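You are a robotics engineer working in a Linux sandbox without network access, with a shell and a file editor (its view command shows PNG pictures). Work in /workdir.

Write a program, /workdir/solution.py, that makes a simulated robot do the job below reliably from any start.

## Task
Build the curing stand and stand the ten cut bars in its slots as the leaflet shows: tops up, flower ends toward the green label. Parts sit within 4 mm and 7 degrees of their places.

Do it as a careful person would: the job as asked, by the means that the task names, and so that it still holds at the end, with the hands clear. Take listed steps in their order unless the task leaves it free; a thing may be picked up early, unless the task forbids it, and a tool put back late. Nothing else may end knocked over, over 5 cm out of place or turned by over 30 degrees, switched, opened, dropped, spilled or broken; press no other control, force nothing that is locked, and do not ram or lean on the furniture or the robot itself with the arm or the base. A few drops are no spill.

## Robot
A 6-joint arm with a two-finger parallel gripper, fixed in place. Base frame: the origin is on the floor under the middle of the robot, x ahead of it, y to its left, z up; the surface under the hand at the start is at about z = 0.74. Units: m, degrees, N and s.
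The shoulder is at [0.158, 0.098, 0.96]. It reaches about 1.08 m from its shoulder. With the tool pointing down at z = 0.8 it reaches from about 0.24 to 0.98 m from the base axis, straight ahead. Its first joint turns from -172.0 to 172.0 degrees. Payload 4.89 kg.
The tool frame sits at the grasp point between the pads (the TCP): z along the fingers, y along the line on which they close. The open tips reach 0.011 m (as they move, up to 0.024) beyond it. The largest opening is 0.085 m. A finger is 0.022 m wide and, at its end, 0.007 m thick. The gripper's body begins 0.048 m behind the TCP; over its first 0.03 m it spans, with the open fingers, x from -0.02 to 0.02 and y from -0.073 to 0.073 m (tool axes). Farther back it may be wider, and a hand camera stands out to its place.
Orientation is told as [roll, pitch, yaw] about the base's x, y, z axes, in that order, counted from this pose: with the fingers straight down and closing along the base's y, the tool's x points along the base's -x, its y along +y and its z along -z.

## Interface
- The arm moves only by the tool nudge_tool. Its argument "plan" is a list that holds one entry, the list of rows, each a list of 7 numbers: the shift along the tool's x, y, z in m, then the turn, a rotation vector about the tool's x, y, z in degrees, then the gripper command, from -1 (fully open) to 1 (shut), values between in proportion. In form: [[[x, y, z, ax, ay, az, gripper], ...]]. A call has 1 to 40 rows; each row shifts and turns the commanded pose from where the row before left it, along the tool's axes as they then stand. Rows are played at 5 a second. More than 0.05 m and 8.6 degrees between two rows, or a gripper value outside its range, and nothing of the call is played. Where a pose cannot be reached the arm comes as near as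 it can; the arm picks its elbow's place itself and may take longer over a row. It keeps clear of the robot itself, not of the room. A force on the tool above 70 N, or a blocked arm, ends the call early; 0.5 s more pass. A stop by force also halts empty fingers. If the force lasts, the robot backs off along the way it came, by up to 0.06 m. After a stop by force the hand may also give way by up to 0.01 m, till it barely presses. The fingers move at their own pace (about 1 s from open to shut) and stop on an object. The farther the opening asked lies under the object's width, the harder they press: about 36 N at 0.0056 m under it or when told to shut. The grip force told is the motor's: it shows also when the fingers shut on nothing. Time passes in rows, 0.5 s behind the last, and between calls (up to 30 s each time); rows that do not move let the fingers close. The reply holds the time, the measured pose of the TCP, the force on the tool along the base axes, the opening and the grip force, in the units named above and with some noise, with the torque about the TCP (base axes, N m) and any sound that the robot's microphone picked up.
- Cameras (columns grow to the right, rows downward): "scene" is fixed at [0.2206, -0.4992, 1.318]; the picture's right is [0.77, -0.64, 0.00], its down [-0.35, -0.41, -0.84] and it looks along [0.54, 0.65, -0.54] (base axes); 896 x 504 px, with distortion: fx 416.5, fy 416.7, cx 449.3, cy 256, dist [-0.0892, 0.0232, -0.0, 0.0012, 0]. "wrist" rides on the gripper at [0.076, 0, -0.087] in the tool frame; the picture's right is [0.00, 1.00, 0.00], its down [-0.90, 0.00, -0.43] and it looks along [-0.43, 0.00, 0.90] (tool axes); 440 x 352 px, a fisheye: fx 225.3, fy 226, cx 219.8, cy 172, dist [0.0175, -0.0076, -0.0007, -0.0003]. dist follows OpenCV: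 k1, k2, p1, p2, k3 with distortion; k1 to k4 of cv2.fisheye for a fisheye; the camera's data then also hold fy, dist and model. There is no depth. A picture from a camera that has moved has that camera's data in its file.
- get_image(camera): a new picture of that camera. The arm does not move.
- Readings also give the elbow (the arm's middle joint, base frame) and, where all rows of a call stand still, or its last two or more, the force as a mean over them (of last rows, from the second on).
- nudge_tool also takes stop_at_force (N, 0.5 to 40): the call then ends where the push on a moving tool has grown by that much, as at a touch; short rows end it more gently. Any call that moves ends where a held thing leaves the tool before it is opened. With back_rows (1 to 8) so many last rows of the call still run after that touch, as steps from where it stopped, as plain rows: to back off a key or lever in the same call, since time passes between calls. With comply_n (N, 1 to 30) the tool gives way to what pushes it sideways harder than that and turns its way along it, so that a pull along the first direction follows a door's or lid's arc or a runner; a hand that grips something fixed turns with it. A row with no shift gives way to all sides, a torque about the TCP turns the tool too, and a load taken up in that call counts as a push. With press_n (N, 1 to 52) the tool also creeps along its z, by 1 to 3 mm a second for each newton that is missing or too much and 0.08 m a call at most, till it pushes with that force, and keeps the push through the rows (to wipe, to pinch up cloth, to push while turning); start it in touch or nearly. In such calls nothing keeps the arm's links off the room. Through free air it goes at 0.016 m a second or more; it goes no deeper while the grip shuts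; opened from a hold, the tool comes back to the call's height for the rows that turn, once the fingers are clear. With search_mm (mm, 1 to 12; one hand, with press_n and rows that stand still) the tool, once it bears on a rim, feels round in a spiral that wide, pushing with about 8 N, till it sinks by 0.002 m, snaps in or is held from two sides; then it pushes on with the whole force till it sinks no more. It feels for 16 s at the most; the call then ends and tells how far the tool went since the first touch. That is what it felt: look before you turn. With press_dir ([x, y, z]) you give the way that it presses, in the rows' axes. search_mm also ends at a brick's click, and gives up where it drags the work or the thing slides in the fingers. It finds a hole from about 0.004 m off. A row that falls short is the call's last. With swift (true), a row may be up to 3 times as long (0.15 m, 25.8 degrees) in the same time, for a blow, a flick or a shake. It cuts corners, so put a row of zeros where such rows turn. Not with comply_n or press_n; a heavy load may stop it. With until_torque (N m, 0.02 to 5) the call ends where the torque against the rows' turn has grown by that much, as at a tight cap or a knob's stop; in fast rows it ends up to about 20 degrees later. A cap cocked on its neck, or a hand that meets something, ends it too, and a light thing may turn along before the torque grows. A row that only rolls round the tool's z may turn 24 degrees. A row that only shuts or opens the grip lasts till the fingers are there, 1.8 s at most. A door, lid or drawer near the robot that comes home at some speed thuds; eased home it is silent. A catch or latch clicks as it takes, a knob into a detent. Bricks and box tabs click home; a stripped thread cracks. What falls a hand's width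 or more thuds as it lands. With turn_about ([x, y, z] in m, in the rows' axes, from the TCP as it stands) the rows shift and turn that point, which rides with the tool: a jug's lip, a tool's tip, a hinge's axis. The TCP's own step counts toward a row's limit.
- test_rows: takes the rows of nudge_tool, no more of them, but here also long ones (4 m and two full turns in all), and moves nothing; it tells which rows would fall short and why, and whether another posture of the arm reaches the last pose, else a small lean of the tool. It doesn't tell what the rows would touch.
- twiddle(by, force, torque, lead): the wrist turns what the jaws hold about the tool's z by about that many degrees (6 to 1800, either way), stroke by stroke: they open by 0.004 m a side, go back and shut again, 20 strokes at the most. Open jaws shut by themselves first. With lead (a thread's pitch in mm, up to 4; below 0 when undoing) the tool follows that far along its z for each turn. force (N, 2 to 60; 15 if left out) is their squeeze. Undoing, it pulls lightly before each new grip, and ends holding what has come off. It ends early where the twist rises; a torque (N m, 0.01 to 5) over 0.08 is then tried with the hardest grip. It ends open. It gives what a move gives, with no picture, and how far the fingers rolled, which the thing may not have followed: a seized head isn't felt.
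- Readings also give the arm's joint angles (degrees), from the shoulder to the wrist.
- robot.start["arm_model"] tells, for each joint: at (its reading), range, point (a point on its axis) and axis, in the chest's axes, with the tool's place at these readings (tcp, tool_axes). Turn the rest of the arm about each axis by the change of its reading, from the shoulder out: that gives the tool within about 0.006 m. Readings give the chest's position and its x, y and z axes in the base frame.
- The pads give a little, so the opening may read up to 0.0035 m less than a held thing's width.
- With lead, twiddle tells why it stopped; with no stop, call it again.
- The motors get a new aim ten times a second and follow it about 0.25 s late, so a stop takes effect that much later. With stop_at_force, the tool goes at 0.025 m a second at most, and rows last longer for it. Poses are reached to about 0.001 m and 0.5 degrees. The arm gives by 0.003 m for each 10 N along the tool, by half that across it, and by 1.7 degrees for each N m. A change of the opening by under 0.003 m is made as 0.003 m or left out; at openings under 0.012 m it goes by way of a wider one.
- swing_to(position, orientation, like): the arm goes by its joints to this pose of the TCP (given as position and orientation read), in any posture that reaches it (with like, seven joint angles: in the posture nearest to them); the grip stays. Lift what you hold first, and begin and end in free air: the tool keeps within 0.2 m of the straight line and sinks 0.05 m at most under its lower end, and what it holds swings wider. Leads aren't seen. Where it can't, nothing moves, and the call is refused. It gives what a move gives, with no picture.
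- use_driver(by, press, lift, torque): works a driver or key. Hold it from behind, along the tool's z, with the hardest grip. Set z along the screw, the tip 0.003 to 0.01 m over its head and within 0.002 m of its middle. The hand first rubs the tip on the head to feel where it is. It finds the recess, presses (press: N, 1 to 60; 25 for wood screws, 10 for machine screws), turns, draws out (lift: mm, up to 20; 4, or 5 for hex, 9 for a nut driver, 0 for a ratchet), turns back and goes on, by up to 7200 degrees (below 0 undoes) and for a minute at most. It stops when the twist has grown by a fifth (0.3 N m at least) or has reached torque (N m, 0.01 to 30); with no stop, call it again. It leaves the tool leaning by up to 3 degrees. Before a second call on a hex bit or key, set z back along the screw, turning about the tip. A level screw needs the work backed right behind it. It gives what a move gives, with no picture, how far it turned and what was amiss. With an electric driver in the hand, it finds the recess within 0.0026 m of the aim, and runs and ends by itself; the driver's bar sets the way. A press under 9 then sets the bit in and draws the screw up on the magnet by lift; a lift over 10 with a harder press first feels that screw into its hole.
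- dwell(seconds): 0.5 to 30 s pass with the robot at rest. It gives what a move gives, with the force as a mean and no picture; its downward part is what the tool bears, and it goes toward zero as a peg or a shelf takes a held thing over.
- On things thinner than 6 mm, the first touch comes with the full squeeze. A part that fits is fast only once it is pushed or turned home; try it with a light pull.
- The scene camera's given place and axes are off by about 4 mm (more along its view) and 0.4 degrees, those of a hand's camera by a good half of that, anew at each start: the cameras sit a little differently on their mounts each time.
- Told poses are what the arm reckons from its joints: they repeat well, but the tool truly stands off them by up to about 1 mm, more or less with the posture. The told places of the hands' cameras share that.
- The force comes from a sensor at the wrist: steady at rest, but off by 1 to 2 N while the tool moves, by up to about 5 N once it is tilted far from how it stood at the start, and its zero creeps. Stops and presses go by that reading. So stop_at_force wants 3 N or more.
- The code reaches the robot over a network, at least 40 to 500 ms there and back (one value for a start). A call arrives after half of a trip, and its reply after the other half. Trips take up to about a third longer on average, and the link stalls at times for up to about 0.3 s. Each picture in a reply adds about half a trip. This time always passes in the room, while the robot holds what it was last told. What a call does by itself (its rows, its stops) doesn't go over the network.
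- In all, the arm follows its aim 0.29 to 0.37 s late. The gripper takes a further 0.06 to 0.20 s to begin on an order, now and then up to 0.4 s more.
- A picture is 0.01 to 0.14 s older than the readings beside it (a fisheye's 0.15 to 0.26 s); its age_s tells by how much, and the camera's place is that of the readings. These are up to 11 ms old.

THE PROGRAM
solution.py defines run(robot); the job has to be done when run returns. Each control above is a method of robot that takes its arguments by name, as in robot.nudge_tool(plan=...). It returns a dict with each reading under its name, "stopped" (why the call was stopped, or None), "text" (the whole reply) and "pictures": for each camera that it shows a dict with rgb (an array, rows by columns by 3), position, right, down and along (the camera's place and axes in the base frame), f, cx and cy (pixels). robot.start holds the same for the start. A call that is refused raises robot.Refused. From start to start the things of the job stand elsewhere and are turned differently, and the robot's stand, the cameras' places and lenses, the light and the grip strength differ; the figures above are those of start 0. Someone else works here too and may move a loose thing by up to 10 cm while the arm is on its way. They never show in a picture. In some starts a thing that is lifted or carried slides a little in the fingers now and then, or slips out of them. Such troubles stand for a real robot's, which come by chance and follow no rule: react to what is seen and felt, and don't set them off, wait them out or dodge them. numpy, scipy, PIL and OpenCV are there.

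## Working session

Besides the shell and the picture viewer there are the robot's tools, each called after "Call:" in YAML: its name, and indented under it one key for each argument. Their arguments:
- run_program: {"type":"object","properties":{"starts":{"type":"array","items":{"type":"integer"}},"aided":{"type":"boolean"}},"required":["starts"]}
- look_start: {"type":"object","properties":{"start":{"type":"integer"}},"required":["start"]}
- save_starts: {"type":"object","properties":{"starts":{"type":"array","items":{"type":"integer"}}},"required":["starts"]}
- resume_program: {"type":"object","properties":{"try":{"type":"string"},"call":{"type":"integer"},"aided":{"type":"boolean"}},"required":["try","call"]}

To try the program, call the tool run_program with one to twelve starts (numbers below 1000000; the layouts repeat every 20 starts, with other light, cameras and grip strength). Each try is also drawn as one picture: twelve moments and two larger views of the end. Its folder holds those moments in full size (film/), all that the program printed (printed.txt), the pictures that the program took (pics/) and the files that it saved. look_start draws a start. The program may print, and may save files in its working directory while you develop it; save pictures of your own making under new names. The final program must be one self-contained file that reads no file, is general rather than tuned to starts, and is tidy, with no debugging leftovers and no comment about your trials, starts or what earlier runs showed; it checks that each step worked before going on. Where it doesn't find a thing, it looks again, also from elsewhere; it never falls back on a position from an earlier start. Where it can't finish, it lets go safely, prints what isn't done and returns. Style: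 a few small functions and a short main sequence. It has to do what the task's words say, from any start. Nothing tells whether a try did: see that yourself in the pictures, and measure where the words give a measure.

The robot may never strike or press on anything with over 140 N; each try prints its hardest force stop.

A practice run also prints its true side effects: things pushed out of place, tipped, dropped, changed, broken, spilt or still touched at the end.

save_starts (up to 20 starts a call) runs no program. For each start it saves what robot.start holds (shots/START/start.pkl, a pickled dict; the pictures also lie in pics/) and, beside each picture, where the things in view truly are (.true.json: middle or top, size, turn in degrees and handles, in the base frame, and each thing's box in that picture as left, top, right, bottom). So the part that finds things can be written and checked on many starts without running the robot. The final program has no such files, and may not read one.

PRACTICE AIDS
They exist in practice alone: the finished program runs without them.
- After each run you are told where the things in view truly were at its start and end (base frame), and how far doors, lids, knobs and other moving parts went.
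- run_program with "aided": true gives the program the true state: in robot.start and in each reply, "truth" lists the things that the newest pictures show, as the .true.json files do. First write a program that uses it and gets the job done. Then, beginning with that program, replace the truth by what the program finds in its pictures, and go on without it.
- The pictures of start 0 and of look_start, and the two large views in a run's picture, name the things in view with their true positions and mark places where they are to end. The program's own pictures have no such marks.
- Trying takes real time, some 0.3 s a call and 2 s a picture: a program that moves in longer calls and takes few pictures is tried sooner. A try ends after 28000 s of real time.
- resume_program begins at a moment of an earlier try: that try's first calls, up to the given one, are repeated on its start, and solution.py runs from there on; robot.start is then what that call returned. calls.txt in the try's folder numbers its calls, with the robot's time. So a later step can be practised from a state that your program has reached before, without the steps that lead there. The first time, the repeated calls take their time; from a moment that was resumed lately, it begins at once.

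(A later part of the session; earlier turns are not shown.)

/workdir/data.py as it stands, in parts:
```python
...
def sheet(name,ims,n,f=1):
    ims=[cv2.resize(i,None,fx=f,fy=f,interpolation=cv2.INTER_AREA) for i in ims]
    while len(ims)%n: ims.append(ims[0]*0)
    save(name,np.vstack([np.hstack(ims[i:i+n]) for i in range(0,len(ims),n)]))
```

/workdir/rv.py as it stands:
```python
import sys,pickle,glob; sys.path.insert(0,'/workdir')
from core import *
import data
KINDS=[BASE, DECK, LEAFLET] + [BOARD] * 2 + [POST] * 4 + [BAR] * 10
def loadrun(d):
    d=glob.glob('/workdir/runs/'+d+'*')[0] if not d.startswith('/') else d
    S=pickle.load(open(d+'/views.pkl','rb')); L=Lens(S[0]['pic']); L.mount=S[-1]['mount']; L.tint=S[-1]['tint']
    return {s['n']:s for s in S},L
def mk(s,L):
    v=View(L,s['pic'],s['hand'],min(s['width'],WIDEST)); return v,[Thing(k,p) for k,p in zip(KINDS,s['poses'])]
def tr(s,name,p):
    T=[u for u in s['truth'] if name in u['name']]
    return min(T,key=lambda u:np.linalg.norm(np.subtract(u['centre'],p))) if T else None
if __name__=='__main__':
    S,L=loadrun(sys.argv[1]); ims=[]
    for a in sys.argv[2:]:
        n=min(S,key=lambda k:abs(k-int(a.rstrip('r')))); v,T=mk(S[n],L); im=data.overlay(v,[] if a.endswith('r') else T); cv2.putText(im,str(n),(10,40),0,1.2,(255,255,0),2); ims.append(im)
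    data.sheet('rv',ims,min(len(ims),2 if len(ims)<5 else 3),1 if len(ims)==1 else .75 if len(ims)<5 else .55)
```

```bash
cd /workdir && ./py sm.py 016_start5 | tail -6; grep -A16 '^\[326.*align' runs/016_start5/log.txt | grep -E '9[01].\) e|align'; grep -A17 '^\[293.*align' runs/016_start5/log.txt | grep -E '9[01].\) e|align'; grep -A19 '^\[278' runs/016_start3/log.txt | head -22 | cut -c1-150; cat > /tmp/a.py <<'EOF'
from rv import *
ims=[]
for r,n in (('016_start1',66),('016_start3',278),('016_start5',326)):
    S,L=loadrun(r); ks=sorted(S); i=ks.index(n)
    for k in ks[i-3:i+1]:
        ims.append(S[k]['pic']['rgb'][:270])
data.sheet('a',ims,4)
EOF
./py /tmp/a.py
```

```text
263 bar 40 +40>-50 d.41(-5.8 -2.8) (0.2 -0.4 0.4)t0 dz0.7
275 bar 40 +55>-35 <DROP at [0.518 0.352 0.867]>
  !284 test drop <FOUND bar(521 388 788) e(-0.4 -1.1 0.4) tilt 90>
293 bar 40 +55>-35 d.69(1.0 -1.1) (36.4 -3.4 -9.0)t1 > (3.9 -1.1 -3.4) r-10.0 dz1.4
305 bar 40 +50>-40 d.79(0.5 -1.4) (0.2 -0.1 0.9)t1 dz0.7
  !326 The stand is built and holds all ten bars. <cpu 82>
[326 732]   align 0.68 4 deck(634 46 871) e(0.2 -1.0 -0.0) tilt 0/0.0 dyaw 0.1
[326 732]   align 0.67 4 deck(634 46 871) e(0.1 -0.9 -0.2) tilt 0/0.2 dyaw 0.1
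      bar(631 1 908) e(0.3 -1.0 -0.0) tilt 0/0.0 dyaw -0.9 
      bar(628 -44 908) e(1.3 -0.9 -0.0) tilt 0/0.0 dyaw 0.1 
      bar(637 91 908) e(2.4 -1.2 -7.0) tilt 11/0.0 dyaw 0.1 
      bar(634 46 908) e(0.4 -1.1 -0.0) tilt 0/0.0 dyaw 0.1 
      bar(640 136 908) e(0.4 -0.3 -0.0) tilt 0/0.0 dyaw 0.1 
[278 646]   align 0.71 4 deck(656 24 871) e(1.0 0.2 -0.0) tilt 0/0.0 dyaw -0.0
[278 646]   align 0.72 4 deck(656 24 871) e(1.0 0.2 -0.3) tilt 0/0.2 dyaw -0.0
[278 646] FOUND bar(645 205 762) e(2.0 -0.6 0.7) tilt 90
[278 646] survey [0.65  0.107] 3s missing [] 
      base(656 24 756) e(1.0 0.2 -0.0) tilt 0/0.0 dyaw -0.0 
      deck(656 24 871) e(1.0 0.2 -0.0) tilt 0/0.0 dyaw -0.0 
      leaflet(787 -4 740) 
      post(628 156 808) e(0.9 0.9 -0.0) tilt 0 
      post(711 147 808) e(0.4 1.1 -0.0) tilt 0 
      bar(646 -65 908) e(0.4 -0.2 -0.0) tilt 0/0.0 dyaw -0.1 
      bar(647 -65 796) e(-0.5 1.2 -0.0) tilt 0/0.0 dyaw -0.1 
      bar(656 24 908) e(1.0 -0.7 -0.0) tilt 0/0.0 dyaw -0.1 
      bar(651 -20 908) e(0.2 -0.5 -0.0) tilt 0/0.0 dyaw -0.1 
      bar(645 205 762) e(2.0 -0.6 0.7) tilt 90 
      bar(656 25 796) e(1.1 0.7 -0.0) tilt 0/0.0 dyaw -0.1 
      bar(661 69 796) e(0.9 1.4 -0.0) tilt 0/0.0 dyaw -0.1 
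      bar(651 -20 796) e(2.3 -0.1 -0.0) tilt 0/0.0 dyaw -0.1 
      bar(666 114 796) e(-0.4 1.1 -0.0) tilt 0/0.0 dyaw -0.1 
      bar(666 114 908) e(0.6 0.8 -0.0) tilt 0/0.0 dyaw -0.1
[278 646] choose 12s ('post(628 156 808) e(0.9 0.9 -0.0) tilt 0', 0.032, '+60/-89', '+30/-2', [0.553, 0.255, 0.757], None)
[281 666]   judge post(628 155 809) e(1.3 -0.1 1.1) tilt 0 1 [0.76 0.42 1.  ]
[284 672] PRINT Looking again: the fingers met something on the way to the post
```

View /workdir/v/a.png

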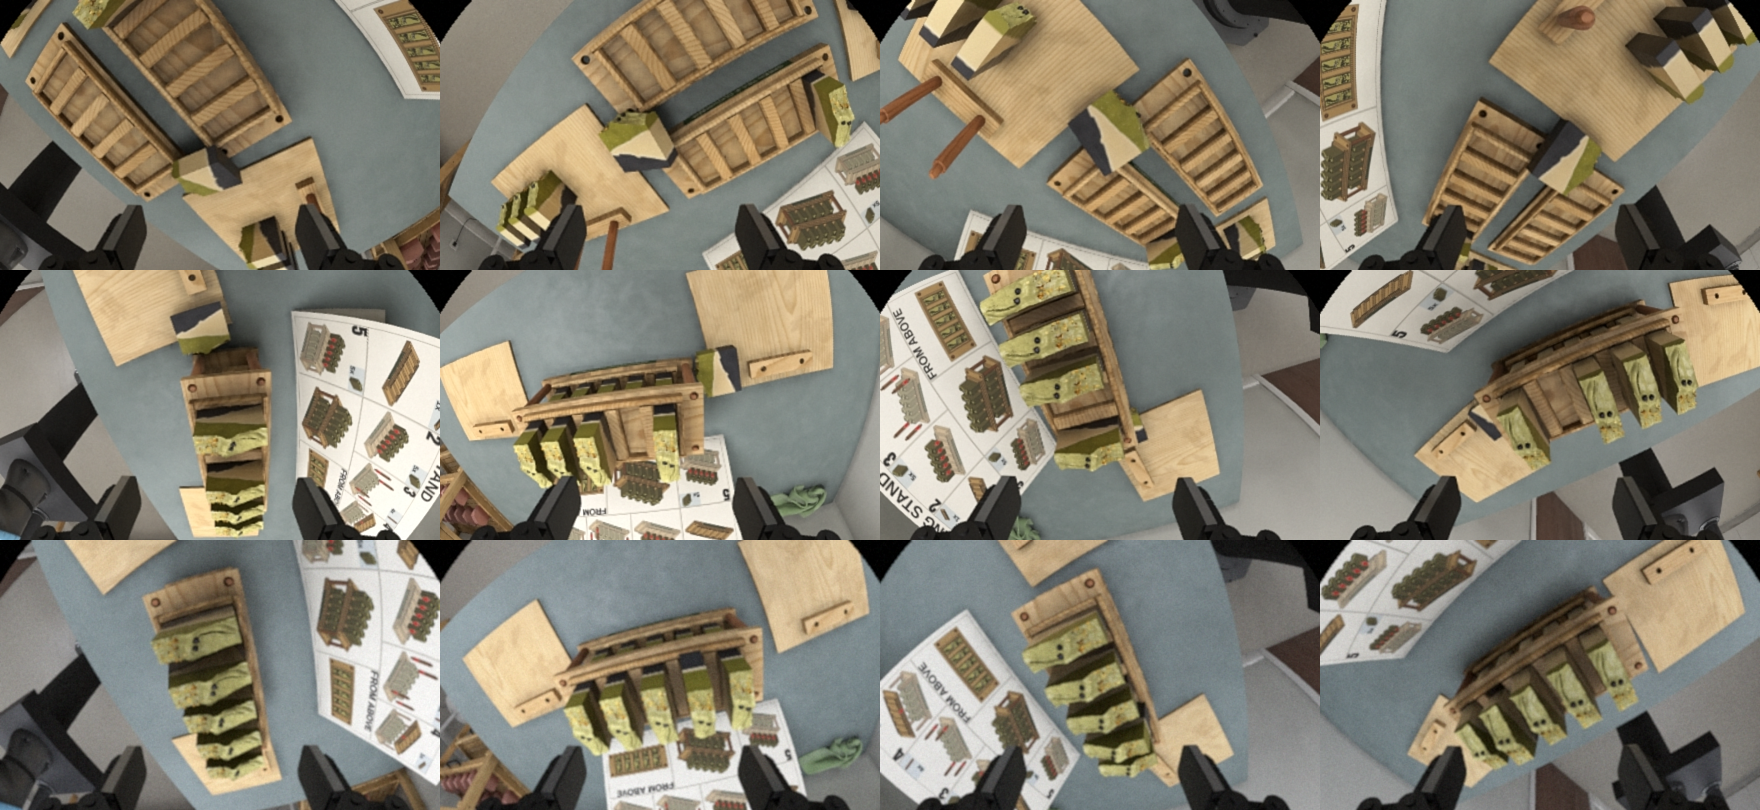

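```bash
cd /workdir && ls && wc -l src/*.py && cat src/a_base.py src/b_models.py
```

```text
W.npy
aided1.py
build.py
cal.pkl
cal_proto.py
chaos.py
core.py
data.py
ed.py
kin.py
lib.py
mklab.py
pics
plantest.py
py
runs
rv.py
shots
sm.py
solution.py
src
start0
tail.py
train.py
trk.py
v
  167 src/a_base.py
  144 src/b_models.py
  283 src/c_vision.py
   28 src/collect1.py
  111 src/d_plan.py
  380 src/e_main.py
 1113 total
"""Build the curing stand and stand the ten soap bars in it.

The wrist camera fits shape and colour models of the parts; a planner picks
grasps and routes that clear them; every step is checked by sight and feel.
Poses are 4 x 4 matrices in the base frame, in metres and degrees.
"""
import collections
import functools
import itertools

import cv2
import numpy as np
from scipy.optimize import least_squares
from scipy.spatial.transform import Rotation
from scipy.special import softmax

TABLE = 0.74
WIDEST = 0.085
SHOULDER = np.array([0.06, 0.0, 0.96])
UPPER_ARM, FOREARM, WRIST_SIDE, WRIST_LINK, HAND_LENGTH = 0.425, 0.392, 0.134, 0.1, 0.242
X, Y, Z = np.eye(3)
RANDOM = np.random.default_rng(0)


class Trouble(Exception):
    """A step did not go as expected."""


# ---------------------------------------------------------------- geometry

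def frame(position=(0, 0, 0), axes=np.eye(3)):
    position, axes = np.asarray(position), np.asarray(axes)
    pose = np.zeros(np.broadcast_shapes(position.shape[:-1], axes.shape[:-2]) + (4, 4))
    pose[..., :3, :3], pose[..., :3, 3], pose[..., 3, 3] = axes, position, 1
    return pose


def mesh(*values):
    """All combinations of the values, as rows."""
    return np.stack(np.meshgrid(*values, indexing="ij"), -1).reshape(-1, len(values))


def turn(order, *degrees):
    """All combinations of turns about the named fixed axes."""
    return frame(axes=Rotation.from_euler(order, mesh(*degrees), degrees=True).as_matrix()).squeeze()


def twist(step):
    """The pose for a shift and a rotation vector in radians."""
    axes = Rotation.from_rotvec(step[..., 3:].reshape(-1, 3)).as_matrix()
    return frame(step[..., :3], axes.reshape(step.shape[:-1] + (3, 3)))


def raised(pose, height):
    return frame((0, 0, height)) @ pose


def carry(pose, points):
    return points @ pose[..., :3, :3].swapaxes(-1, -2) + pose[..., None, :3, 3]


def unit(vectors):
    return vectors / np.linalg.norm(vectors, axis=-1, keepdims=True)


def apart(a, b):
    """Distance and angle between poses."""
    cosine = ((a[..., :3, :3] * b[..., :3, :3]).sum((-1, -2)) - 1) / 2
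    return np.linalg.norm(a[..., :3, 3] - b[..., :3, 3], axis=-1), np.degrees(np.arccos(np.clip(cosine, -1, 1)))


inverse = np.linalg.inv
DOWN = turn("y", 180)


# ---------------------------------------------------------------- the arm

def wrist_axes(position, along):
    """The axes of the first two wrist joints for a tool position and direction."""
    x, y, _ = np.moveaxis(position - HAND_LENGTH * along - SHOULDER, -1, 0)
    swing = np.arctan2(y, x) - np.arcsin(np.minimum(WRIST_SIDE / np.hypot(x, y), 1))
    side = np.stack([-np.sin(swing), np.cos(swing), 0 * swing], -1)
    return side, unit(np.cross(along, side))


def last_joint(pose):
    out = wrist_axes(pose[..., :3, 3], pose[..., :3, 2])[1]
    return np.arctan2((out * pose[..., :3, 1]).sum(-1), -(out * pose[..., :3, 0]).sum(-1))


def posture(poses, spare=0.0):
    """Whether the arm reaches each pose with some length to spare, and points along its wrist and forearm."""
    position, along = poses[..., :3, 3], poses[..., :3, 2]
    side, out = wrist_axes(position, along)
    wrist = position - HAND_LENGTH * along
    bend = wrist - WRIST_LINK * out
    end = bend - WRIST_SIDE * side
    ahead, span = np.cross(side, Z), np.linalg.norm(end - SHOULDER, axis=-1)
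    opposite = np.arccos(np.clip((UPPER_ARM ** 2 + span ** 2 - FOREARM ** 2) / (2 * UPPER_ARM * span), -1, 1))
    rise = np.arctan2(end[..., 2] - SHOULDER[2], ((end - SHOULDER) * ahead).sum(-1)) + opposite
    forearm = unit(end - SHOULDER - UPPER_ARM * (np.cos(rise)[..., None] * ahead + np.sin(rise)[..., None] * Z))
    reached = ((0.22 < span) & (span < UPPER_ARM + FOREARM - 0.004 - spare) & (np.abs((along * side).sum(-1)) < 0.87)
               & (position[..., 0] > 0.3) & (along[..., 2] < -0.2) & (np.abs(last_joint(poses)) < np.radians(171 - 500 * spare)))
    return reached, np.stack([wrist, bend, (bend + end) / 2, end, end - 0.08 * forearm, end - 0.16 * forearm], -2)


def between(a, b, step):
    """Poses on the straight way from a to b, with the last joint inside its range."""
    for count in itertools.count(int(apart(a, b)[0] / step) + 2):
        position = np.linspace(a[:3, 3], b[:3, 3], count)
        along = unit(np.linspace(a[:3, 2], b[:3, 2], count))
        roll = np.linspace(last_joint(a), last_joint(b), count)[:, None]
        out = wrist_axes(position, along)[1]
        x = -out * np.cos(roll) - np.cross(along, out) * np.sin(roll)
        way = frame(position, np.stack([x, np.cross(along, x), along], -1))
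        if apart(way[:-1], way[1:])[1].max() < 8.4:
            return way[1:]


class Arm:
    def __init__(self, robot):
        self.robot, self.opening = robot, WIDEST
        self.note(robot.start)
        self.aim = self.pose

    def note(self, reply):
        self.pose = frame(reply["position"]) @ turn("xyz", *reply["orientation"]) @ DOWN
        self.width = reply["grip_width"]

    def play(self, rows, **options):
        grip = 1 - 2 * self.opening / WIDEST
        reply = self.robot.nudge_tool(plan=[[[*map(float, row), grip] for row in rows]], **options)
        self.note(reply)
        return reply["stopped"]

    def holding(self):
        return self.opening == 0 and self.width > 0.006

    def grip(self, opening):
        if opening != self.opening:
            self.opening = float(opening)
            self.play(np.zeros((1, 6)))

    def move(self, *goals, step=0.035, touch=None):
        """Go through the goals. With touch, stop at that force and tell whether it was felt."""
        way = [self.aim]
        for goal in goals:
            if len(goals) == 1 or not np.allclose(goal, way[-1], atol=1e-4):
                way += [*between(way[-1], goal, step)] + [goal] * (not touch)
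        way = np.array(way + way[-1:] * (not touch))
        steps = inverse(way[:-1]) @ way[1:]
        rows = np.c_[steps[:, :3, 3], Rotation.from_matrix(steps[:, :3, :3]).as_rotvec(degrees=True)]
        for first in range(0, len(rows), 40):
            stopped = self.play(rows[first:first + 40], **({"stop_at_force": touch} if touch else {}))
            if stopped:
                break
        distance, angle = apart(self.pose, way[-1])
        self.aim = between(self.pose, way[-1], 1)[0] if distance < 0.0012 and angle < 0.6 else self.pose
        if stopped and "as was asked" in stopped:
            self.aim = frame(self.pose[:3, 3], way[-1, :3, :3])
            return True
        if stopped or distance > 0.01:
            self.aim = self.pose
            raise Trouble(stopped or "the arm fell short of its goal")
        if self.opening == 0 and not self.holding():
            raise Trouble("the hand is empty")
        return False


# ---------------------------------------------------------------- shapes

MAT, WOOD, CREAM, GREEN, DARK, RED, WHITE = range(7)
HOLES = np.array([(x, y, 0) for x in (0.042, -0.042) for y in (-0.128, 0.128)])
SLOTS = 0.045 * np.arange(-2, 3)[:, None] * Y
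BASE_PLATE, DECK_PLATE, RAIL, BOARD_PLATE, POST_SHAFT = 0.018, 0.012, 0.014, 0.009, 0.1
DECK_HEIGHT = BASE_PLATE + POST_SHAFT
LEVEL, FREE = np.array([1, 1, 0, 0, 0, 1]), np.ones(6)


def box(x, y, z):
    """Lower and upper corner; a single number is a half width."""
    return np.array([v if np.ndim(v) else (-v, v) for v in (x, y, z)]).T


def shell(boxes, pitch):
    """Points on the faces of boxes."""
    points = []
    for low, high in boxes:
        grid = mesh(*[np.linspace(a, b, int(np.ceil((b - a) / pitch)) + 1) for a, b in zip(low, high)])
        points.append(grid[((grid == low) | (grid == high)).any(1)])
    return np.concatenate(points)


def patch(corner, u, v, colour, pitch):
    """Skin samples of a parallelogram, as rows of position, normal times area, and colour."""
    cells = mesh(*[(np.arange(n) + 0.5) / n for n in np.ceil(np.linalg.norm([u, v], axis=1) / pitch - 0.01)])
    return np.c_[corner + cells @ [u, v], np.tile([*np.cross(u, v) / len(cells), colour], (len(cells), 1))]


def moved_skin(poses, skin):
    return np.concatenate([np.c_[carry(pose, skin[:, :3]), skin[:, 3:6] @ pose[:3, :3].T, skin[:, 6]] for pose in poses])


def band(x, y, z, width, colour):
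    """A level strip all round a rectangle of these half sizes."""
    half = np.r_[patch((x, -y, z), width * X, (2 * y + width) * Y, colour, 0.005),
                 patch((-x - width, y, z), (2 * x + width) * X, width * Y, colour, 0.005)]
    return moved_skin(turn("z", [0, 180]), half)


def slab_skin(x, y, z, border):
    return np.r_[band(x - border, y - border, z, border, WOOD), band(x + 0.002, y + 0.002, z / 2, 0.022, MAT)]


def bar_skin(pitch=0.003):
    """The flower end points to -x and the ragged green top to +z."""
    def layers(x):
        tops = [[0] * 7, [31, 29, 28, 25, 21.5, 18, 10.5], [36, 40, 42.5, 44, 45.5, 48, 51], [65, 66, 68, 74, 72, 66, 63]]
        z = [np.interp(x * 1000, [-39, -26, -13, -6, 2, 16, 39], row) / 1000 - 0.038 for row in tops]
        return list(zip(z, z[1:], (DARK, CREAM, GREEN)))

    skin = [patch((-0.039, -0.0125, -0.038), 0.025 * Y, 0.078 * X, DARK, pitch)]
    for x in np.arange(-0.039, 0.038, pitch):
        near, far = layers(x)[2][1], layers(x + pitch)[2][1]
        skin.append(patch((x, -0.0125, near), (pitch, 0, far - near), 0.025 * Y, GREEN, pitch))
        for low, high, colour in layers(x + pitch / 2):
            skin.append(patch((x, -0.0125, low), pitch * X, (high - low) * Z, colour, pitch))
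            skin.append(patch((x, 0.0125, low), (high - low) * Z, pitch * X, colour, pitch))
    for end in (-1, 1):
        for low, high, colour in layers(0.039 * end):
            skin.append(patch((0.039 * end, -0.0125 * end, low), 0.025 * end * Y, (high - low) * Z, colour, pitch))
    return np.concatenate(skin)


def post_skin(sides=24):
    outline = [(0, -0.064), (0.003, -0.064), (0.0047, -0.061), (0.0047, -0.05), (0.008, -0.05)]
    outline += [(r, -z) for r, z in outline[::-1]]
    strip = []
    for (r, z), (next_r, next_z) in zip(outline, outline[1:]):
        width = np.pi * (r + next_r) / sides
        strip.append(patch((r, -width / 2, z), width * Y, (next_r - r, 0, next_z - z), RED, 0.0025))
    return moved_skin(turn("z", np.arange(sides) * 360 / sides), np.concatenate(strip))


def leaflet_skin():
    sheet = frame((0.095, 0, 0.133)) @ turn("y", -54.5)
    return np.r_[moved_skin([sheet], band(0.133, 0.18, 0, 0.03, WHITE)),
                 patch((-0.035, -0.25, 0), 0.03 * X, 0.5 * Y, MAT, 0.005),
                 moved_skin([sheet, frame(0.47 * Y) @ sheet], patch((-0.16, -0.255, 0), 0.15 * X, 0.04 * Y, MAT, 0.005))]


def plate_edges(top):
    """Points where a plate's wood ends, each with the way to the darker side."""
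    edges = [(*hole + top * Z + 0.005 * way, *-way) for hole in HOLES for way in turn("z", range(0, 360, 30))[:, :3, 0]]
    for side in (-1, 1):
        edges += [(x, 0.14 * side, top, 0, side, 0) for x in np.linspace(-0.05, 0.05, 16)]
        edges += [(0.055 * side, y, top, side, 0, 0) for y in np.linspace(-0.136, 0.136, 45)]
        edges += [(x, y - 0.0225 + 0.0075 * side, top + RAIL, 0, side, 0) for x in (-0.02, 0.02) for y in SLOTS[1:, 1]]
    return np.array(edges)


def tip_reach(opening):
    """How far the finger tips stand beyond the TCP."""
    return np.sqrt(0.057 ** 2 - (opening / 2 - 0.006) ** 2) - 0.033


def hand_boxes(opening):
    """The boxes of both fingers, and those of the body with its camera."""
    y, tip = opening / 2, tip_reach(opening)
    finger = np.array([box(0.011, (y, y + 0.007), (tip - 0.038, tip)),
                       box(0.007, (y + 0.007, y + 0.013), (tip - 0.038, tip - 0.006)),
                       box(0.014, (y, y + 0.018), (tip - 0.056, tip - 0.038)),
                       box(0.011, (y + 0.018, y + 0.034), (tip - 0.056, tip - 0.042)),
                       box(0.018, (y / 2 + 0.003, y / 2 + 0.052), (tip - 0.078, tip - 0.056))])
    body = [box(0.02, 0.02, (-0.06, -0.046)), box(0.021, y / 3 + 0.061, (-0.08, -0.056)),
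            box(0.038, 0.045, (-0.11, -0.08)), box(0.036, 0.036, (-0.2, -0.11)),
            box((0.038, 0.097), 0.022, (-0.115, -0.075)), box((-0.058, -0.038), 0.022, (-0.115, -0.08))]
    return np.r_[finger, np.sort(finger * (1, -1, 1), axis=1)], np.array(body)


def plate_boxes(top):
    return [box(0.055, 0.14, (0, top)), box(0.049, 0.113, (top, top + RAIL))]


class Kind:
    """Shape and looks of a thing; rests are the ways it may lie after a fall."""

    def __init__(self, name, boxes, skin, colour, rests=None, edges=None):
        self.name, self.boxes, self.colour, self.rests, self.edges = name, np.array(boxes), colour, rests, edges
        self.skin = RANDOM.permutation(skin).astype(np.float32)
        self.shell = shell(self.boxes, 0.01)
        self.freedom = FREE if colour in (RED, GREEN) else LEVEL
        self.radius = np.linalg.norm(self.shell, axis=1).max()


class Thing:
    """A thing on the table, its pose (None while unknown), and how often it was set aside."""

    def __init__(self, kind, pose=None):
        self.kind, self.pose, self.waits = kind, pose, 0


BASE = Kind("base", plate_boxes(BASE_PLATE), slab_skin(0.055, 0.14, BASE_PLATE, 0.02), WOOD, edges=plate_edges(BASE_PLATE))
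DECK = Kind("deck", plate_boxes(DECK_PLATE), slab_skin(0.055, 0.14, DECK_PLATE, 0.02), WOOD,
            turn("y", [0, 0, 25, 55]), plate_edges(DECK_PLATE))
BOARD = Kind("board", [box(0.11, 0.13, (0, BOARD_PLATE)), box((0.06, 0.09), 0.065, (0, 0.025))],
             slab_skin(0.11, 0.13, BOARD_PLATE, 0.025), WOOD)
LEAFLET = Kind("leaflet", [box((0.71 * z, 0.2), 0.21, (z, z + 0.027)) for z in np.arange(10) * 0.027], leaflet_skin(), WHITE)
POST = Kind("post", [box(0.0075, 0.0075, 0.05), box(0.0045, 0.0045, 0.064)], post_skin(), RED, turn("y", [0, 90, 90]))
BAR = Kind("bar", [box(0.039, 0.0125, (-0.038, 0.028)), box((-0.016, 0.012), 0.0125, (0.028, 0.036))], bar_skin(), GREEN,
           np.r_[turn("y", [0, 90, -90, -90, 180]), turn("x", [90, -90])])
```

```bash
cd /workdir && cat src/c_vision.py
```

```text
# ---------------------------------------------------------------- seeing

# One row for each colour: softmax weights on all pair products of 1 and the colour features.
COLOUR_WEIGHTS = np.array([
@@W@@], np.float32)
# The least chance of each colour where the glare is over its limit.
BLOWN_OUT, GLARE_LIMIT = np.float32([[0.5, 0.45, 0.7, 0.5, 0, 0, 0.9], [0.9, 0.9, 0.9, 0.3, 1, 1, 0.9]])


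def colour_features(rgb):
    """Redness, yellowness, brightness and glare of each pixel."""
    smooth = cv2.GaussianBlur(rgb.astype(np.float32), (0, 0), 0.7)
    r, g, b = np.moveaxis(np.log(smooth + 6), -1, 0)
    glare = np.clip((smooth - 243) / 11, 0, 1).mean(-1)
    return np.stack([r - g, g - b, g - np.percentile(g[:200], 75), glare], -1)


def mat_tint(images):
    """The colour cast, read off the table's mat, which is the least red thing in view."""
    pixels = np.concatenate([colour_features(rgb)[:200].reshape(-1, 4) for rgb in images])
    pixels = pixels[(pixels[:, 2] > -0.8) & (pixels[:, 3] == 0)]
    return np.median(pixels[pixels[:, 0] < np.percentile(pixels[:, 0], 10) + 0.025], axis=0) * np.float32([1, 1, 0, 0])


def colour_maps(rgb, tint):
    """For each colour a map that runs from -1 (surely not) to 1 (surely so)."""
    features = np.dstack([np.ones(rgb.shape[:2], np.float32), colour_features(rgb) - tint])
    first, second = np.triu_indices(5)
    chances = softmax(features[..., first] * features[..., second] @ COLOUR_WEIGHTS.T, axis=-1)
    chances = np.maximum(chances, BLOWN_OUT * (features[..., 4:] > GLARE_LIMIT))
    return np.array([cv2.GaussianBlur(2 * chance - 1, (0, 0), 0.8) for chance in np.moveaxis(chances, -1, 0)])


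class Lens:
    """The wrist camera's fisheye, its colour cast and its error of mounting."""

    def __init__(self, picture):
        self.focal, self.centre = np.float32([picture["f"], picture["fy"]]), np.float32([picture["cx"], picture["cy"]])
        self.bend = np.float32([*picture["dist"][::-1], 1])
        self.height, self.width = picture["rgb"].shape[:2]
        self.mount, self.tint = np.eye(4), None
        flat = (mesh(range(0, self.height, 2), range(0, self.width, 2))[:, ::-1] + 0.5 - self.centre) / self.focal
        angle = radius = np.linalg.norm(flat, axis=1, keepdims=True)
        for _ in range(6):
            angle = radius / np.polyval(self.bend, angle ** 2)
        self.rays = np.float32(np.c_[flat / radius * np.sin(angle), np.cos(angle)])
        inside = (radius < 1.04).reshape(self.height // 2, -1)
        self.inside = np.pad(inside[2:-2, 2:-2], 2).ravel()

    def project(self, points):
        radius = np.sqrt(points[..., :1] ** 2 + points[..., 1:2] ** 2) + 1e-9
        angle = np.arctan2(radius, points[..., 2:])
        return points[..., :2] * (angle * np.polyval(self.bend, angle ** 2) / radius) * self.focal + self.centre

    def trace(self, pose, boxes):
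        """The distance along each ray to boxes that have this pose in the camera's frame."""
        depth = np.full(len(self.rays), 9, np.float32)
        eye, axes = inverse(pose)[:3, 3], np.float32(pose[:3, :3])
        for corners in np.float32(boxes - eye):
            middle = corners.mean(0)
            slack = middle @ middle - ((corners[1] - middle) ** 2).sum()
            near = np.flatnonzero(self.rays @ (axes @ middle) > (np.sqrt(slack) if slack > 0 else -9))
            low, high = corners[..., None] / (axes.T @ self.rays[near].T + 1e-9)
            enter, leave = np.minimum(low, high).max(0), np.maximum(low, high).min(0)
            depth[near] = np.minimum(depth[near], np.where((0 < enter) & (enter < leave), enter, 9))
        return depth


class View:
    """One picture, with what is known to stand in front of the thing looked for."""

    def __init__(self, lens, picture, hand, opening):
        self.lens, self.rgb = lens, picture["rgb"]
        self.told = frame(picture["position"], np.array([picture[axis] for axis in ("right", "down", "along")]).T)
        fingers, body = hand_boxes(opening)
        self.hand = lens.inside * lens.trace(inverse(self.camera) @ hand, np.r_[fingers, body[:3]] + box(*[0.001] * 3))
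        self.traces = {}

    @property
    def camera(self):
        return self.told @ self.lens.mount

    def maps(self):
        return np.concatenate(colour_maps(self.rgb, self.lens.tint))

    def focus(self, kind, others):
        """Hide what the others cover, and count little what shows another thing of the same kind."""
        self.depth, self.worth = self.hand, np.ones_like(self.hand)
        for other in others:
            key = other.pose.tobytes() + self.lens.mount.tobytes()
            if key not in self.traces:
                self.traces[key] = self.lens.trace(inverse(self.camera) @ other.pose, other.kind.boxes)
            self.depth = np.minimum(self.depth, self.traces[key])
            if other.kind is kind:
                self.worth[self.traces[key] < 9] = 0.25

    def locate(self, points):
        """Pixels, their worth (0 where hidden) and the distances of points in the camera's frame."""
        pixels = np.clip(self.lens.project(points), 0, np.float32([self.lens.width - 1, self.lens.height - 1]))
        cell = (pixels / 2 + 0.25).astype(np.int32)
        cell = cell[..., 1] * (self.lens.width // 2) + cell[..., 0]
        distance = np.sqrt(np.einsum("...i,...i", points, points))
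        return pixels, self.worth[cell] * (distance < self.depth[cell] + 0.002), distance

    def compare(self, poses, skin):
        """Pixel counts for a skin at each pose: agreeing less disagreeing, in sight, and in all."""
        poses = np.float32(inverse(self.camera) @ poses)
        pixels, worth, distance = self.locate(carry(poses, skin[:, :3]))
        eyes = -np.einsum("kij,ki->kj", poses[:, :3, :3], poses[:, :3, 3])
        facing = np.maximum(eyes @ skin[:, 3:6].T - (skin[:, :3] * skin[:, 3:6]).sum(1), 0)
        pixels[..., 1] += skin[:, 6] * self.lens.height
        area = facing * self.lens.focal.prod() / (distance * distance * distance)
        match = cv2.remap(self.maps, np.float32(pixels), None, cv2.INTER_LINEAR)
        return (match * worth * area).sum(1), (worth * area).sum(1), area.sum(1) + 1e-6

    def vote(self, points, colour):
        """How surely each point shows the colour: 0 where it is hidden."""
        pixels, worth, _ = self.locate(np.float32(carry(inverse(self.camera), points)))
        u, v = np.moveaxis(np.rint(pixels).astype(int), -1, 0)
        return np.clip(self.maps[v + colour * self.lens.height, u], -np.ceil(worth), worth)

    def edges(self, plate, reach):
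        """Seek a plate's edges within reach pixels: their model points, pixels and normals, and how many should show."""
        pose, model = inverse(self.camera) @ plate.pose, plate.kind.edges
        points = carry(pose, model[:, :3])
        pixels, worth, distance = self.locate(points)
        tangent = self.lens.project(carry(pose, model[:, :3] + 1e-4 * np.cross(Z, model[:, 3:]))) - self.lens.project(points)
        normals = unit(tangent)[:, ::-1] * (-1, 1)
        offsets = np.arange(-reach - 1, reach + 1.01, 0.1)
        lines = np.float32(pixels[:, None] + offsets[:, None] * normals[:, None])
        light = cv2.remap(cv2.GaussianBlur(np.float32(self.rgb[..., 0]), (0, 0), 0.7), lines, None, cv2.INTER_CUBIC)
        drop = light[:, :-20] - light[:, 20:]
        best = drop.argmax(1)
        sight = unit(inverse(pose)[:3, 3] - model[:, :3])
        rays = model[:, None, :3] + np.linspace(0.002, 0.028, 14)[:, None] * sight[:, None]
        shown = (worth > 0) & (sight[:, 2] > 0.5) & (box_distance(rays, plate.kind.boxes).min(1) > 0.0008)
        found = shown & (drop.max(1) > 0.06 * light.max(1)) & (best > 0) & (best < drop.shape[1] - 1)
        return model[found, :3], lines[found, best[found] + 10], normals[found], shown.sum()


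def box_distance(points, boxes):
    gaps = [np.abs(points - corners.mean(0)) - (corners[1] - corners[0]) / 2 for corners in boxes]
    return np.min([np.linalg.norm(np.maximum(gap, 0), axis=-1) + np.minimum(gap.max(-1), 0) for gap in gaps], axis=0)


def evidence(kind, poses, views, samples=None):
    return np.stack([view.compare(poses, kind.skin[:samples]) for view in views], axis=1)


def judge(kind, pose, views):
    """Agreement from -1 to 1, how many whole views' worth is in sight, and how many views vouch for the pose."""
    net, shown, whole = evidence(kind, pose[None], views)[..., 0]
    return net.sum() / max(shown.sum(), 1), (shown / whole).sum(), (net > 0.12 * whole).sum()


def climb(score, poses, spread, rounds, tries):
    """Improve each pose by random steps that shrink to a sixth of the spread."""
    for size in np.geomspace(1, 1 / 6, rounds):
        steps = RANDOM.normal(size=(len(poses), tries // 2, 6)) * spread * size
        steps = np.concatenate([steps, -steps], axis=1)
        values = score((poses[:, None] @ twist(steps)).reshape(-1, 4, 4)).reshape(len(poses), -1)
        poses = poses @ twist(np.take_along_axis(steps, np.argsort(-values)[:, :tries // 5, None], 1).mean(1))
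    return poses


def spread_of(kind, distance, freedom):
    return distance * freedom * np.r_[1, 1, 3 if kind is POST else 1, [1.5 / kind.radius] * 3]


def fit(kind, pose, views, freedom=FREE, stiffness=0.0):
    """Refine a pose by colours; stiffness holds it back where the views say little."""
    pixels = evidence(kind, pose[None], views)[2].sum()

    def score(poses):
        distance, angle = apart(poses, pose)
        return evidence(kind, poses, views)[0].sum(0) - stiffness * pixels * np.hypot(distance / 0.001, angle / 2)

    return climb(score, pose[None], spread_of(kind, 0.002, freedom), 16, 30)[0]


def texture(rgb):
    """Fine detail, free of shading and of contrast."""
    light = np.log(np.float32(rgb).mean(-1) + 8)
    detail = cv2.GaussianBlur(light, (0, 0), 0.8) - cv2.GaussianBlur(light, (0, 0), 2)
    return detail / np.sqrt(cv2.GaussianBlur(detail ** 2, (0, 0), 3) + 0.001)


def track(kind, pose, before, after, freedom):
    """Follow a held thing from one view to a later one, in the camera's frame; a mere pixel's drift is ignored."""
    lens = before.lens
    depth = lens.trace(pose, kind.boxes - box(0.002, 0.002, 0))
    points = carry(inverse(pose), RANDOM.permutation((lens.rays * depth[:, None])[depth < before.hand])[:900])
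    if len(points) < 30:
        return pose

    def pixels(poses):
        return np.float32(lens.project(carry(poses, points)))

    pattern, image = unit(cv2.remap(texture(before.rgb), pixels(pose[None]), None, cv2.INTER_LINEAR))[0], texture(after.rgb)

    def score(poses):
        distance, angle = apart(poses, pose)
        return unit(cv2.remap(image, pixels(poses), None, cv2.INTER_LINEAR)) @ pattern - 0.02 * np.hypot(distance / 0.001, angle) ** 0.5

    poses = pose @ twist(RANDOM.uniform(-1, 1, (6000, 6)) * RANDOM.random((6000, 1)) ** 0.3 * np.repeat([0.03, 0.3], 3) * freedom)
    poses = climb(score, np.r_[[pose], poses[np.argsort(-score(poses))[:8]]], spread_of(kind, 0.001, freedom), 20, 20)
    best = poses[score(poses).argmax()]
    return best if np.linalg.norm((pixels(best) - pixels(pose)).mean(0)) > 2 else pose


def guesses(kind, views, spot, reach, freedom, count=6000):
    """Random poses that put the kind's telling colour where the views agree on seeing it."""
    points = RANDOM.uniform((-reach, -reach, 0), (reach, reach, 0.23), (120000, 3)) + (*spot[:2], TABLE)
    votes = np.array([view.vote(points, kind.colour) for view in views])
    weights = np.maximum(np.minimum(votes, 2 * votes).sum(0) - 0.9, 0).astype(float) ** 2
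    weights *= (points[:, 0] > 0.33) & ((np.hypot(points[:, 0], points[:, 1]) < 1.03) | (kind is LEAFLET))
    if not weights.any():
        return np.zeros((0, 4, 4))
    seeds = RANDOM.choice(points, count, p=weights / weights.sum())
    if freedom is LEVEL:
        poses = turn("z", RANDOM.uniform(-50, 50, count))
    else:
        tilts = RANDOM.normal(size=(count, 6)) * (0, 0, 0, 1, 1, 0) * RANDOM.choice([0, 0, 0.5], (count, 1))
        poses = turn("z", RANDOM.uniform(-180, 180, count)) @ twist(tilts) @ RANDOM.choice(kind.rests, count)
    marks = RANDOM.choice(kind.skin[kind.skin[:, 6] == kind.colour, :3], (count, 1))
    poses[:, :3, 3] = seeds - carry(poses, marks)[:, 0]
    if freedom is LEVEL:
        poses[:, 2, 3] = TABLE + (kind is DECK) * RANDOM.choice([0, 0, DECK_HEIGHT], count)
    return poses


def search(kind, views, others, spot, reach, freedom):
    """The pose near a spot that the views support best and that no other thing takes up."""
    core = kind.boxes[0].mean(0) + mesh(*[(-0.25, 0, 0.25)] * 3) * np.ptp(kind.boxes[0], axis=0)
    poses = guesses(kind, views, spot, reach, freedom)
    for keep, samples, step in ((60, 120, 0.12), (8, 400, 0.06), (1, None, 0.03)):
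        poses = poses[clearance(carry(poses, core), 0, others) > 0]
        poses = poses[clearance(carry(poses, kind.shell[::1 + len(poses) // 400]), 0, others) < 0.008 + 0.1 * step]
        if not len(poses):
            return None

        def score(poses):
            net, _, whole = evidence(kind, poses, views, samples)
            return (net / whole).sum(0)

        poses = climb(score, poses[np.argsort(-score(poses))[:keep]], spread_of(kind, step * kind.radius, freedom), 8, 16)
    return poses[0]


def align(plates, views, freedom=LEVEL, calibrate=False):
    """Fit plates, and the camera's mount if asked, to edges. Gives the share of edges that then match."""
    lens, starts = views[0].lens, [plate.pose for plate in plates]
    mount, scale = lens.mount, np.array([FREE * calibrate] + [freedom] * len(plates)) * np.repeat([0.001, 0.005], 3)

    def misfit(values, edges):
        changes = twist(values.reshape(-1, 6) * scale)
        lens.mount = mount @ changes[0]
        for plate, start, change in zip(plates, starts, changes[1:]):
            plate.pose = start @ change
        return np.concatenate([((lens.project(carry(inverse(view.camera) @ plate.pose, points)) - pixels) * normals).sum(1)
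                               for view, plate, points, pixels, normals, _ in edges] + [0.2 * values])

    values = np.zeros(scale.size)
    for reach in (7, 4, 2):
        edges = [(view, plate, *view.edges(plate, reach)) for view in views for plate in plates]
        values = least_squares(misfit, values, loss="cauchy", f_scale=reach / 5, args=(edges,), max_nfev=30).x
        matched = (np.abs(misfit(values, edges)[:-values.size]) < 1).sum()
    return matched / max(sum(edge[-1] for edge in edges), 30)


def clearance(points, radii, things):
    """The least gap between spheres and the table or the things, for each set of spheres."""
    gaps = points[..., 2] - TABLE
    flat = np.float32(points[..., :2])
    for thing in things:
        offset = flat - np.float32(thing.pose[:2, 3])
        near = np.einsum("...i,...i", offset, offset) < (thing.kind.radius + radii + 0.02) ** 2
        near &= points[..., 2] - radii < carry(thing.pose, thing.kind.shell)[:, 2].max() + 0.02
        gaps[near] = np.minimum(gaps[near], box_distance(carry(inverse(thing.pose), points[near]), thing.kind.boxes))
    return (gaps - radii).min(-1)
```

```bash
cd /workdir && cat src/d_plan.py
```

```text
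# ---------------------------------------------------------------- planning

HOVER, POISE = 0.06, 0.04
LIFTS = (0, 0.015, 0.035, 0.06, 0.09, 0.125, 0.165, 0.21, 0.26)
Grip = collections.namedtuple("Grip", "width opening grasps costs")
Plan = collections.namedtuple("Plan", "cost grip start grasp goal")


@functools.cache
def hand_spheres(opening):
    fingers, body = hand_boxes(opening)
    fingers, body = shell(fingers, 0.012), shell(body, 0.022)
    return np.r_[fingers, body], np.r_[np.full(len(fingers), 0.001), np.full(len(body), 0.005)]


def cargo(kind, grasp, hand):
    """A held part's points in the tool's frame, also as they would be after sliding down a little."""
    points = carry(inverse(grasp), kind.shell)
    return np.r_[points, points - (0.006 if kind is DECK else 0.018) * hand[2, :3]]


def room(poses, opening, things, load=None, spare=0.0):
    """The gap that hand, arm and load keep to everything at each pose; negative where it is out of reach."""
    points, radii = hand_spheres(opening)
    if load is not None:
        points, radii = np.r_[points, load], np.r_[radii, np.full(len(load), 0.004)]
    reached, links = posture(poses, spare)
    gaps = np.where(reached, clearance(links, 0.066, things), -1)
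    todo = np.flatnonzero(gaps > 0)
    for part in np.array_split(todo, len(todo) // 200 + 1):
        gaps[part] = clearance(carry(poses[part], points), radii, things)
    return gaps


def route(start, goal, opening, things, load=None):
    """The lowest clear way between two poses, as waypoints, or None. An empty hand may leave at a slant."""
    def exits(pose, slant):
        poses = frame(np.outer(LIFTS, unit(Z + slant * np.cross(pose[:3, 1], Z)))) @ pose
        gaps = room(poses, opening, things, load)
        return poses[(gaps > 0.006) & (np.minimum.accumulate(gaps) > min(gaps[0], 0) - 0.003)]

    ends = exits(goal, 0)
    for slant in (0, -0.5, 0.5, -2, 2) if load is None else (0,):
        arches = itertools.product(exits(start, slant), ends, (0, 0.05, 0.12))
        for a, b, arch in sorted(arches, key=lambda way: way[0][2, 3] + way[1][2, 3] + 3 * way[2])[:120]:
            way = between(a, b, 0.012)
            top = frame((-arch / 2, 0, arch)) @ way[len(way) // 2]
            if arch:
                way = np.r_[between(a, top, 0.012), between(top, b, 0.012)]
            if all(room(part, opening, things, load).min() > 0.006 for part in (way[::5], way)):
                return [a, top, b, goal] if arch else [a, b, goal]
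    return None


def make_grip(kind, width, opening, bites, turns):
    """Tool poses, in a thing's frame, that have the pads on one of the bites and the hand clear of the thing."""
    grasps = (frame(bites)[:, None] @ turns @ frame((0, 0, 0.012 - tip_reach(width)))).reshape(-1, 4, 4)
    costs = 10 * np.repeat(np.linalg.norm(bites, axis=1), len(turns))
    clear = box_distance(carry(grasps, hand_spheres(opening)[0]), kind.boxes).min(1) > 0.0025
    clear |= kind is DECK
    return Grip(width, opening, grasps[clear], costs[clear])


@functools.cache
def grips(kind):
    """The ways to hold a kind of part, and the turns that leave it looking the same."""
    def all_round(step):
        return turn("zy", [0, 180], range(0, 360, step))

    if kind is DECK:
        return [make_grip(kind, 0.062, 0.078, [(0, 0, 0.024)], turn("y", [180, 172]))], turn("z", [0, 180])
    if kind is POST:
        deep, shallow = mesh(0, 0, (0.024, 0.042)), mesh((-0.01, -0.007, 0.007, 0.01), 0, (0, 0.02, 0.04))
        return ([make_grip(kind, 0.016, opening, bites, turn("y", range(90, 271, 15)))
                 for bites in (deep, shallow) for opening in (0.032, 0.022)], turn("xz", [0, 180], range(0, 360, 15)))
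    faces = [(x, 0, z) for x in (-0.021, 0.021) for z in (0.013, -0.005, -0.022)] + [(0, 0, 0.02), (0, 0, -0.022)]
    ends = [(0, y, z) for y in (-0.005, 0.005) for z in (0.01, -0.005, -0.02)]
    return ([make_grip(kind, 0.025, opening, faces, all_round(5)) for opening in (0.04, 0.032)]
            + [make_grip(kind, 0.078, WIDEST, ends, turn("z", 90) @ all_round(15))], np.eye(4)[None])


def release_opening(grip):
    return min(grip.width + 0.008, grip.opening)


def strain(poses, opening, things, lifts):
    """How awkward it is to come straight down to each pose; infinite where it can't be done."""
    flat = poses.reshape(-1, 4, 4)
    gaps = np.full(len(flat), 0.005)
    for lift in lifts:
        open_ = gaps > 0
        gaps[open_] = np.minimum(gaps[open_], room(raised(flat[open_], lift), opening, things, spare=0.008))
    cost = 1 + flat[:, 2, 2] + np.abs(flat[:, 2, 1]) + (last_joint(flat) / 3) ** 2 + 300 * (0.005 - gaps)
    return np.where(gaps > 0, cost, np.inf).reshape(poses.shape[:-2])


def plans(thing, goals, things, variety):
    """Ways to take a thing and set it down at one of the goals in a single grasp, easy ones first."""
    all_grips, twins = grips(thing.kind)
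    starts, ends = thing.pose @ twins, (goals[:, None] @ twins).reshape(-1, 4, 4)
    for grip in all_grips:
        taking = strain(starts @ grip.grasps[:, None], grip.opening, things, (0, HOVER / 2, HOVER))
        taking += grip.costs[:, None] + variety * RANDOM.random(taking.shape)
        usable = np.flatnonzero(np.isfinite(taking.min(1)))
        usable = usable[::1 + len(usable) * len(ends) // 6000]
        setting = strain(ends @ grip.grasps[usable, None], release_opening(grip), things, (0, POISE))
        found = [Plan(taking[i].min() + costs.min(), grip, starts[taking[i].argmin()], grip.grasps[i], ends[costs.argmin()])
                 for i, costs in zip(usable, setting) if np.isfinite(costs.min())]
        yield from sorted(found, key=lambda plan: plan.cost)[:12:2]
```

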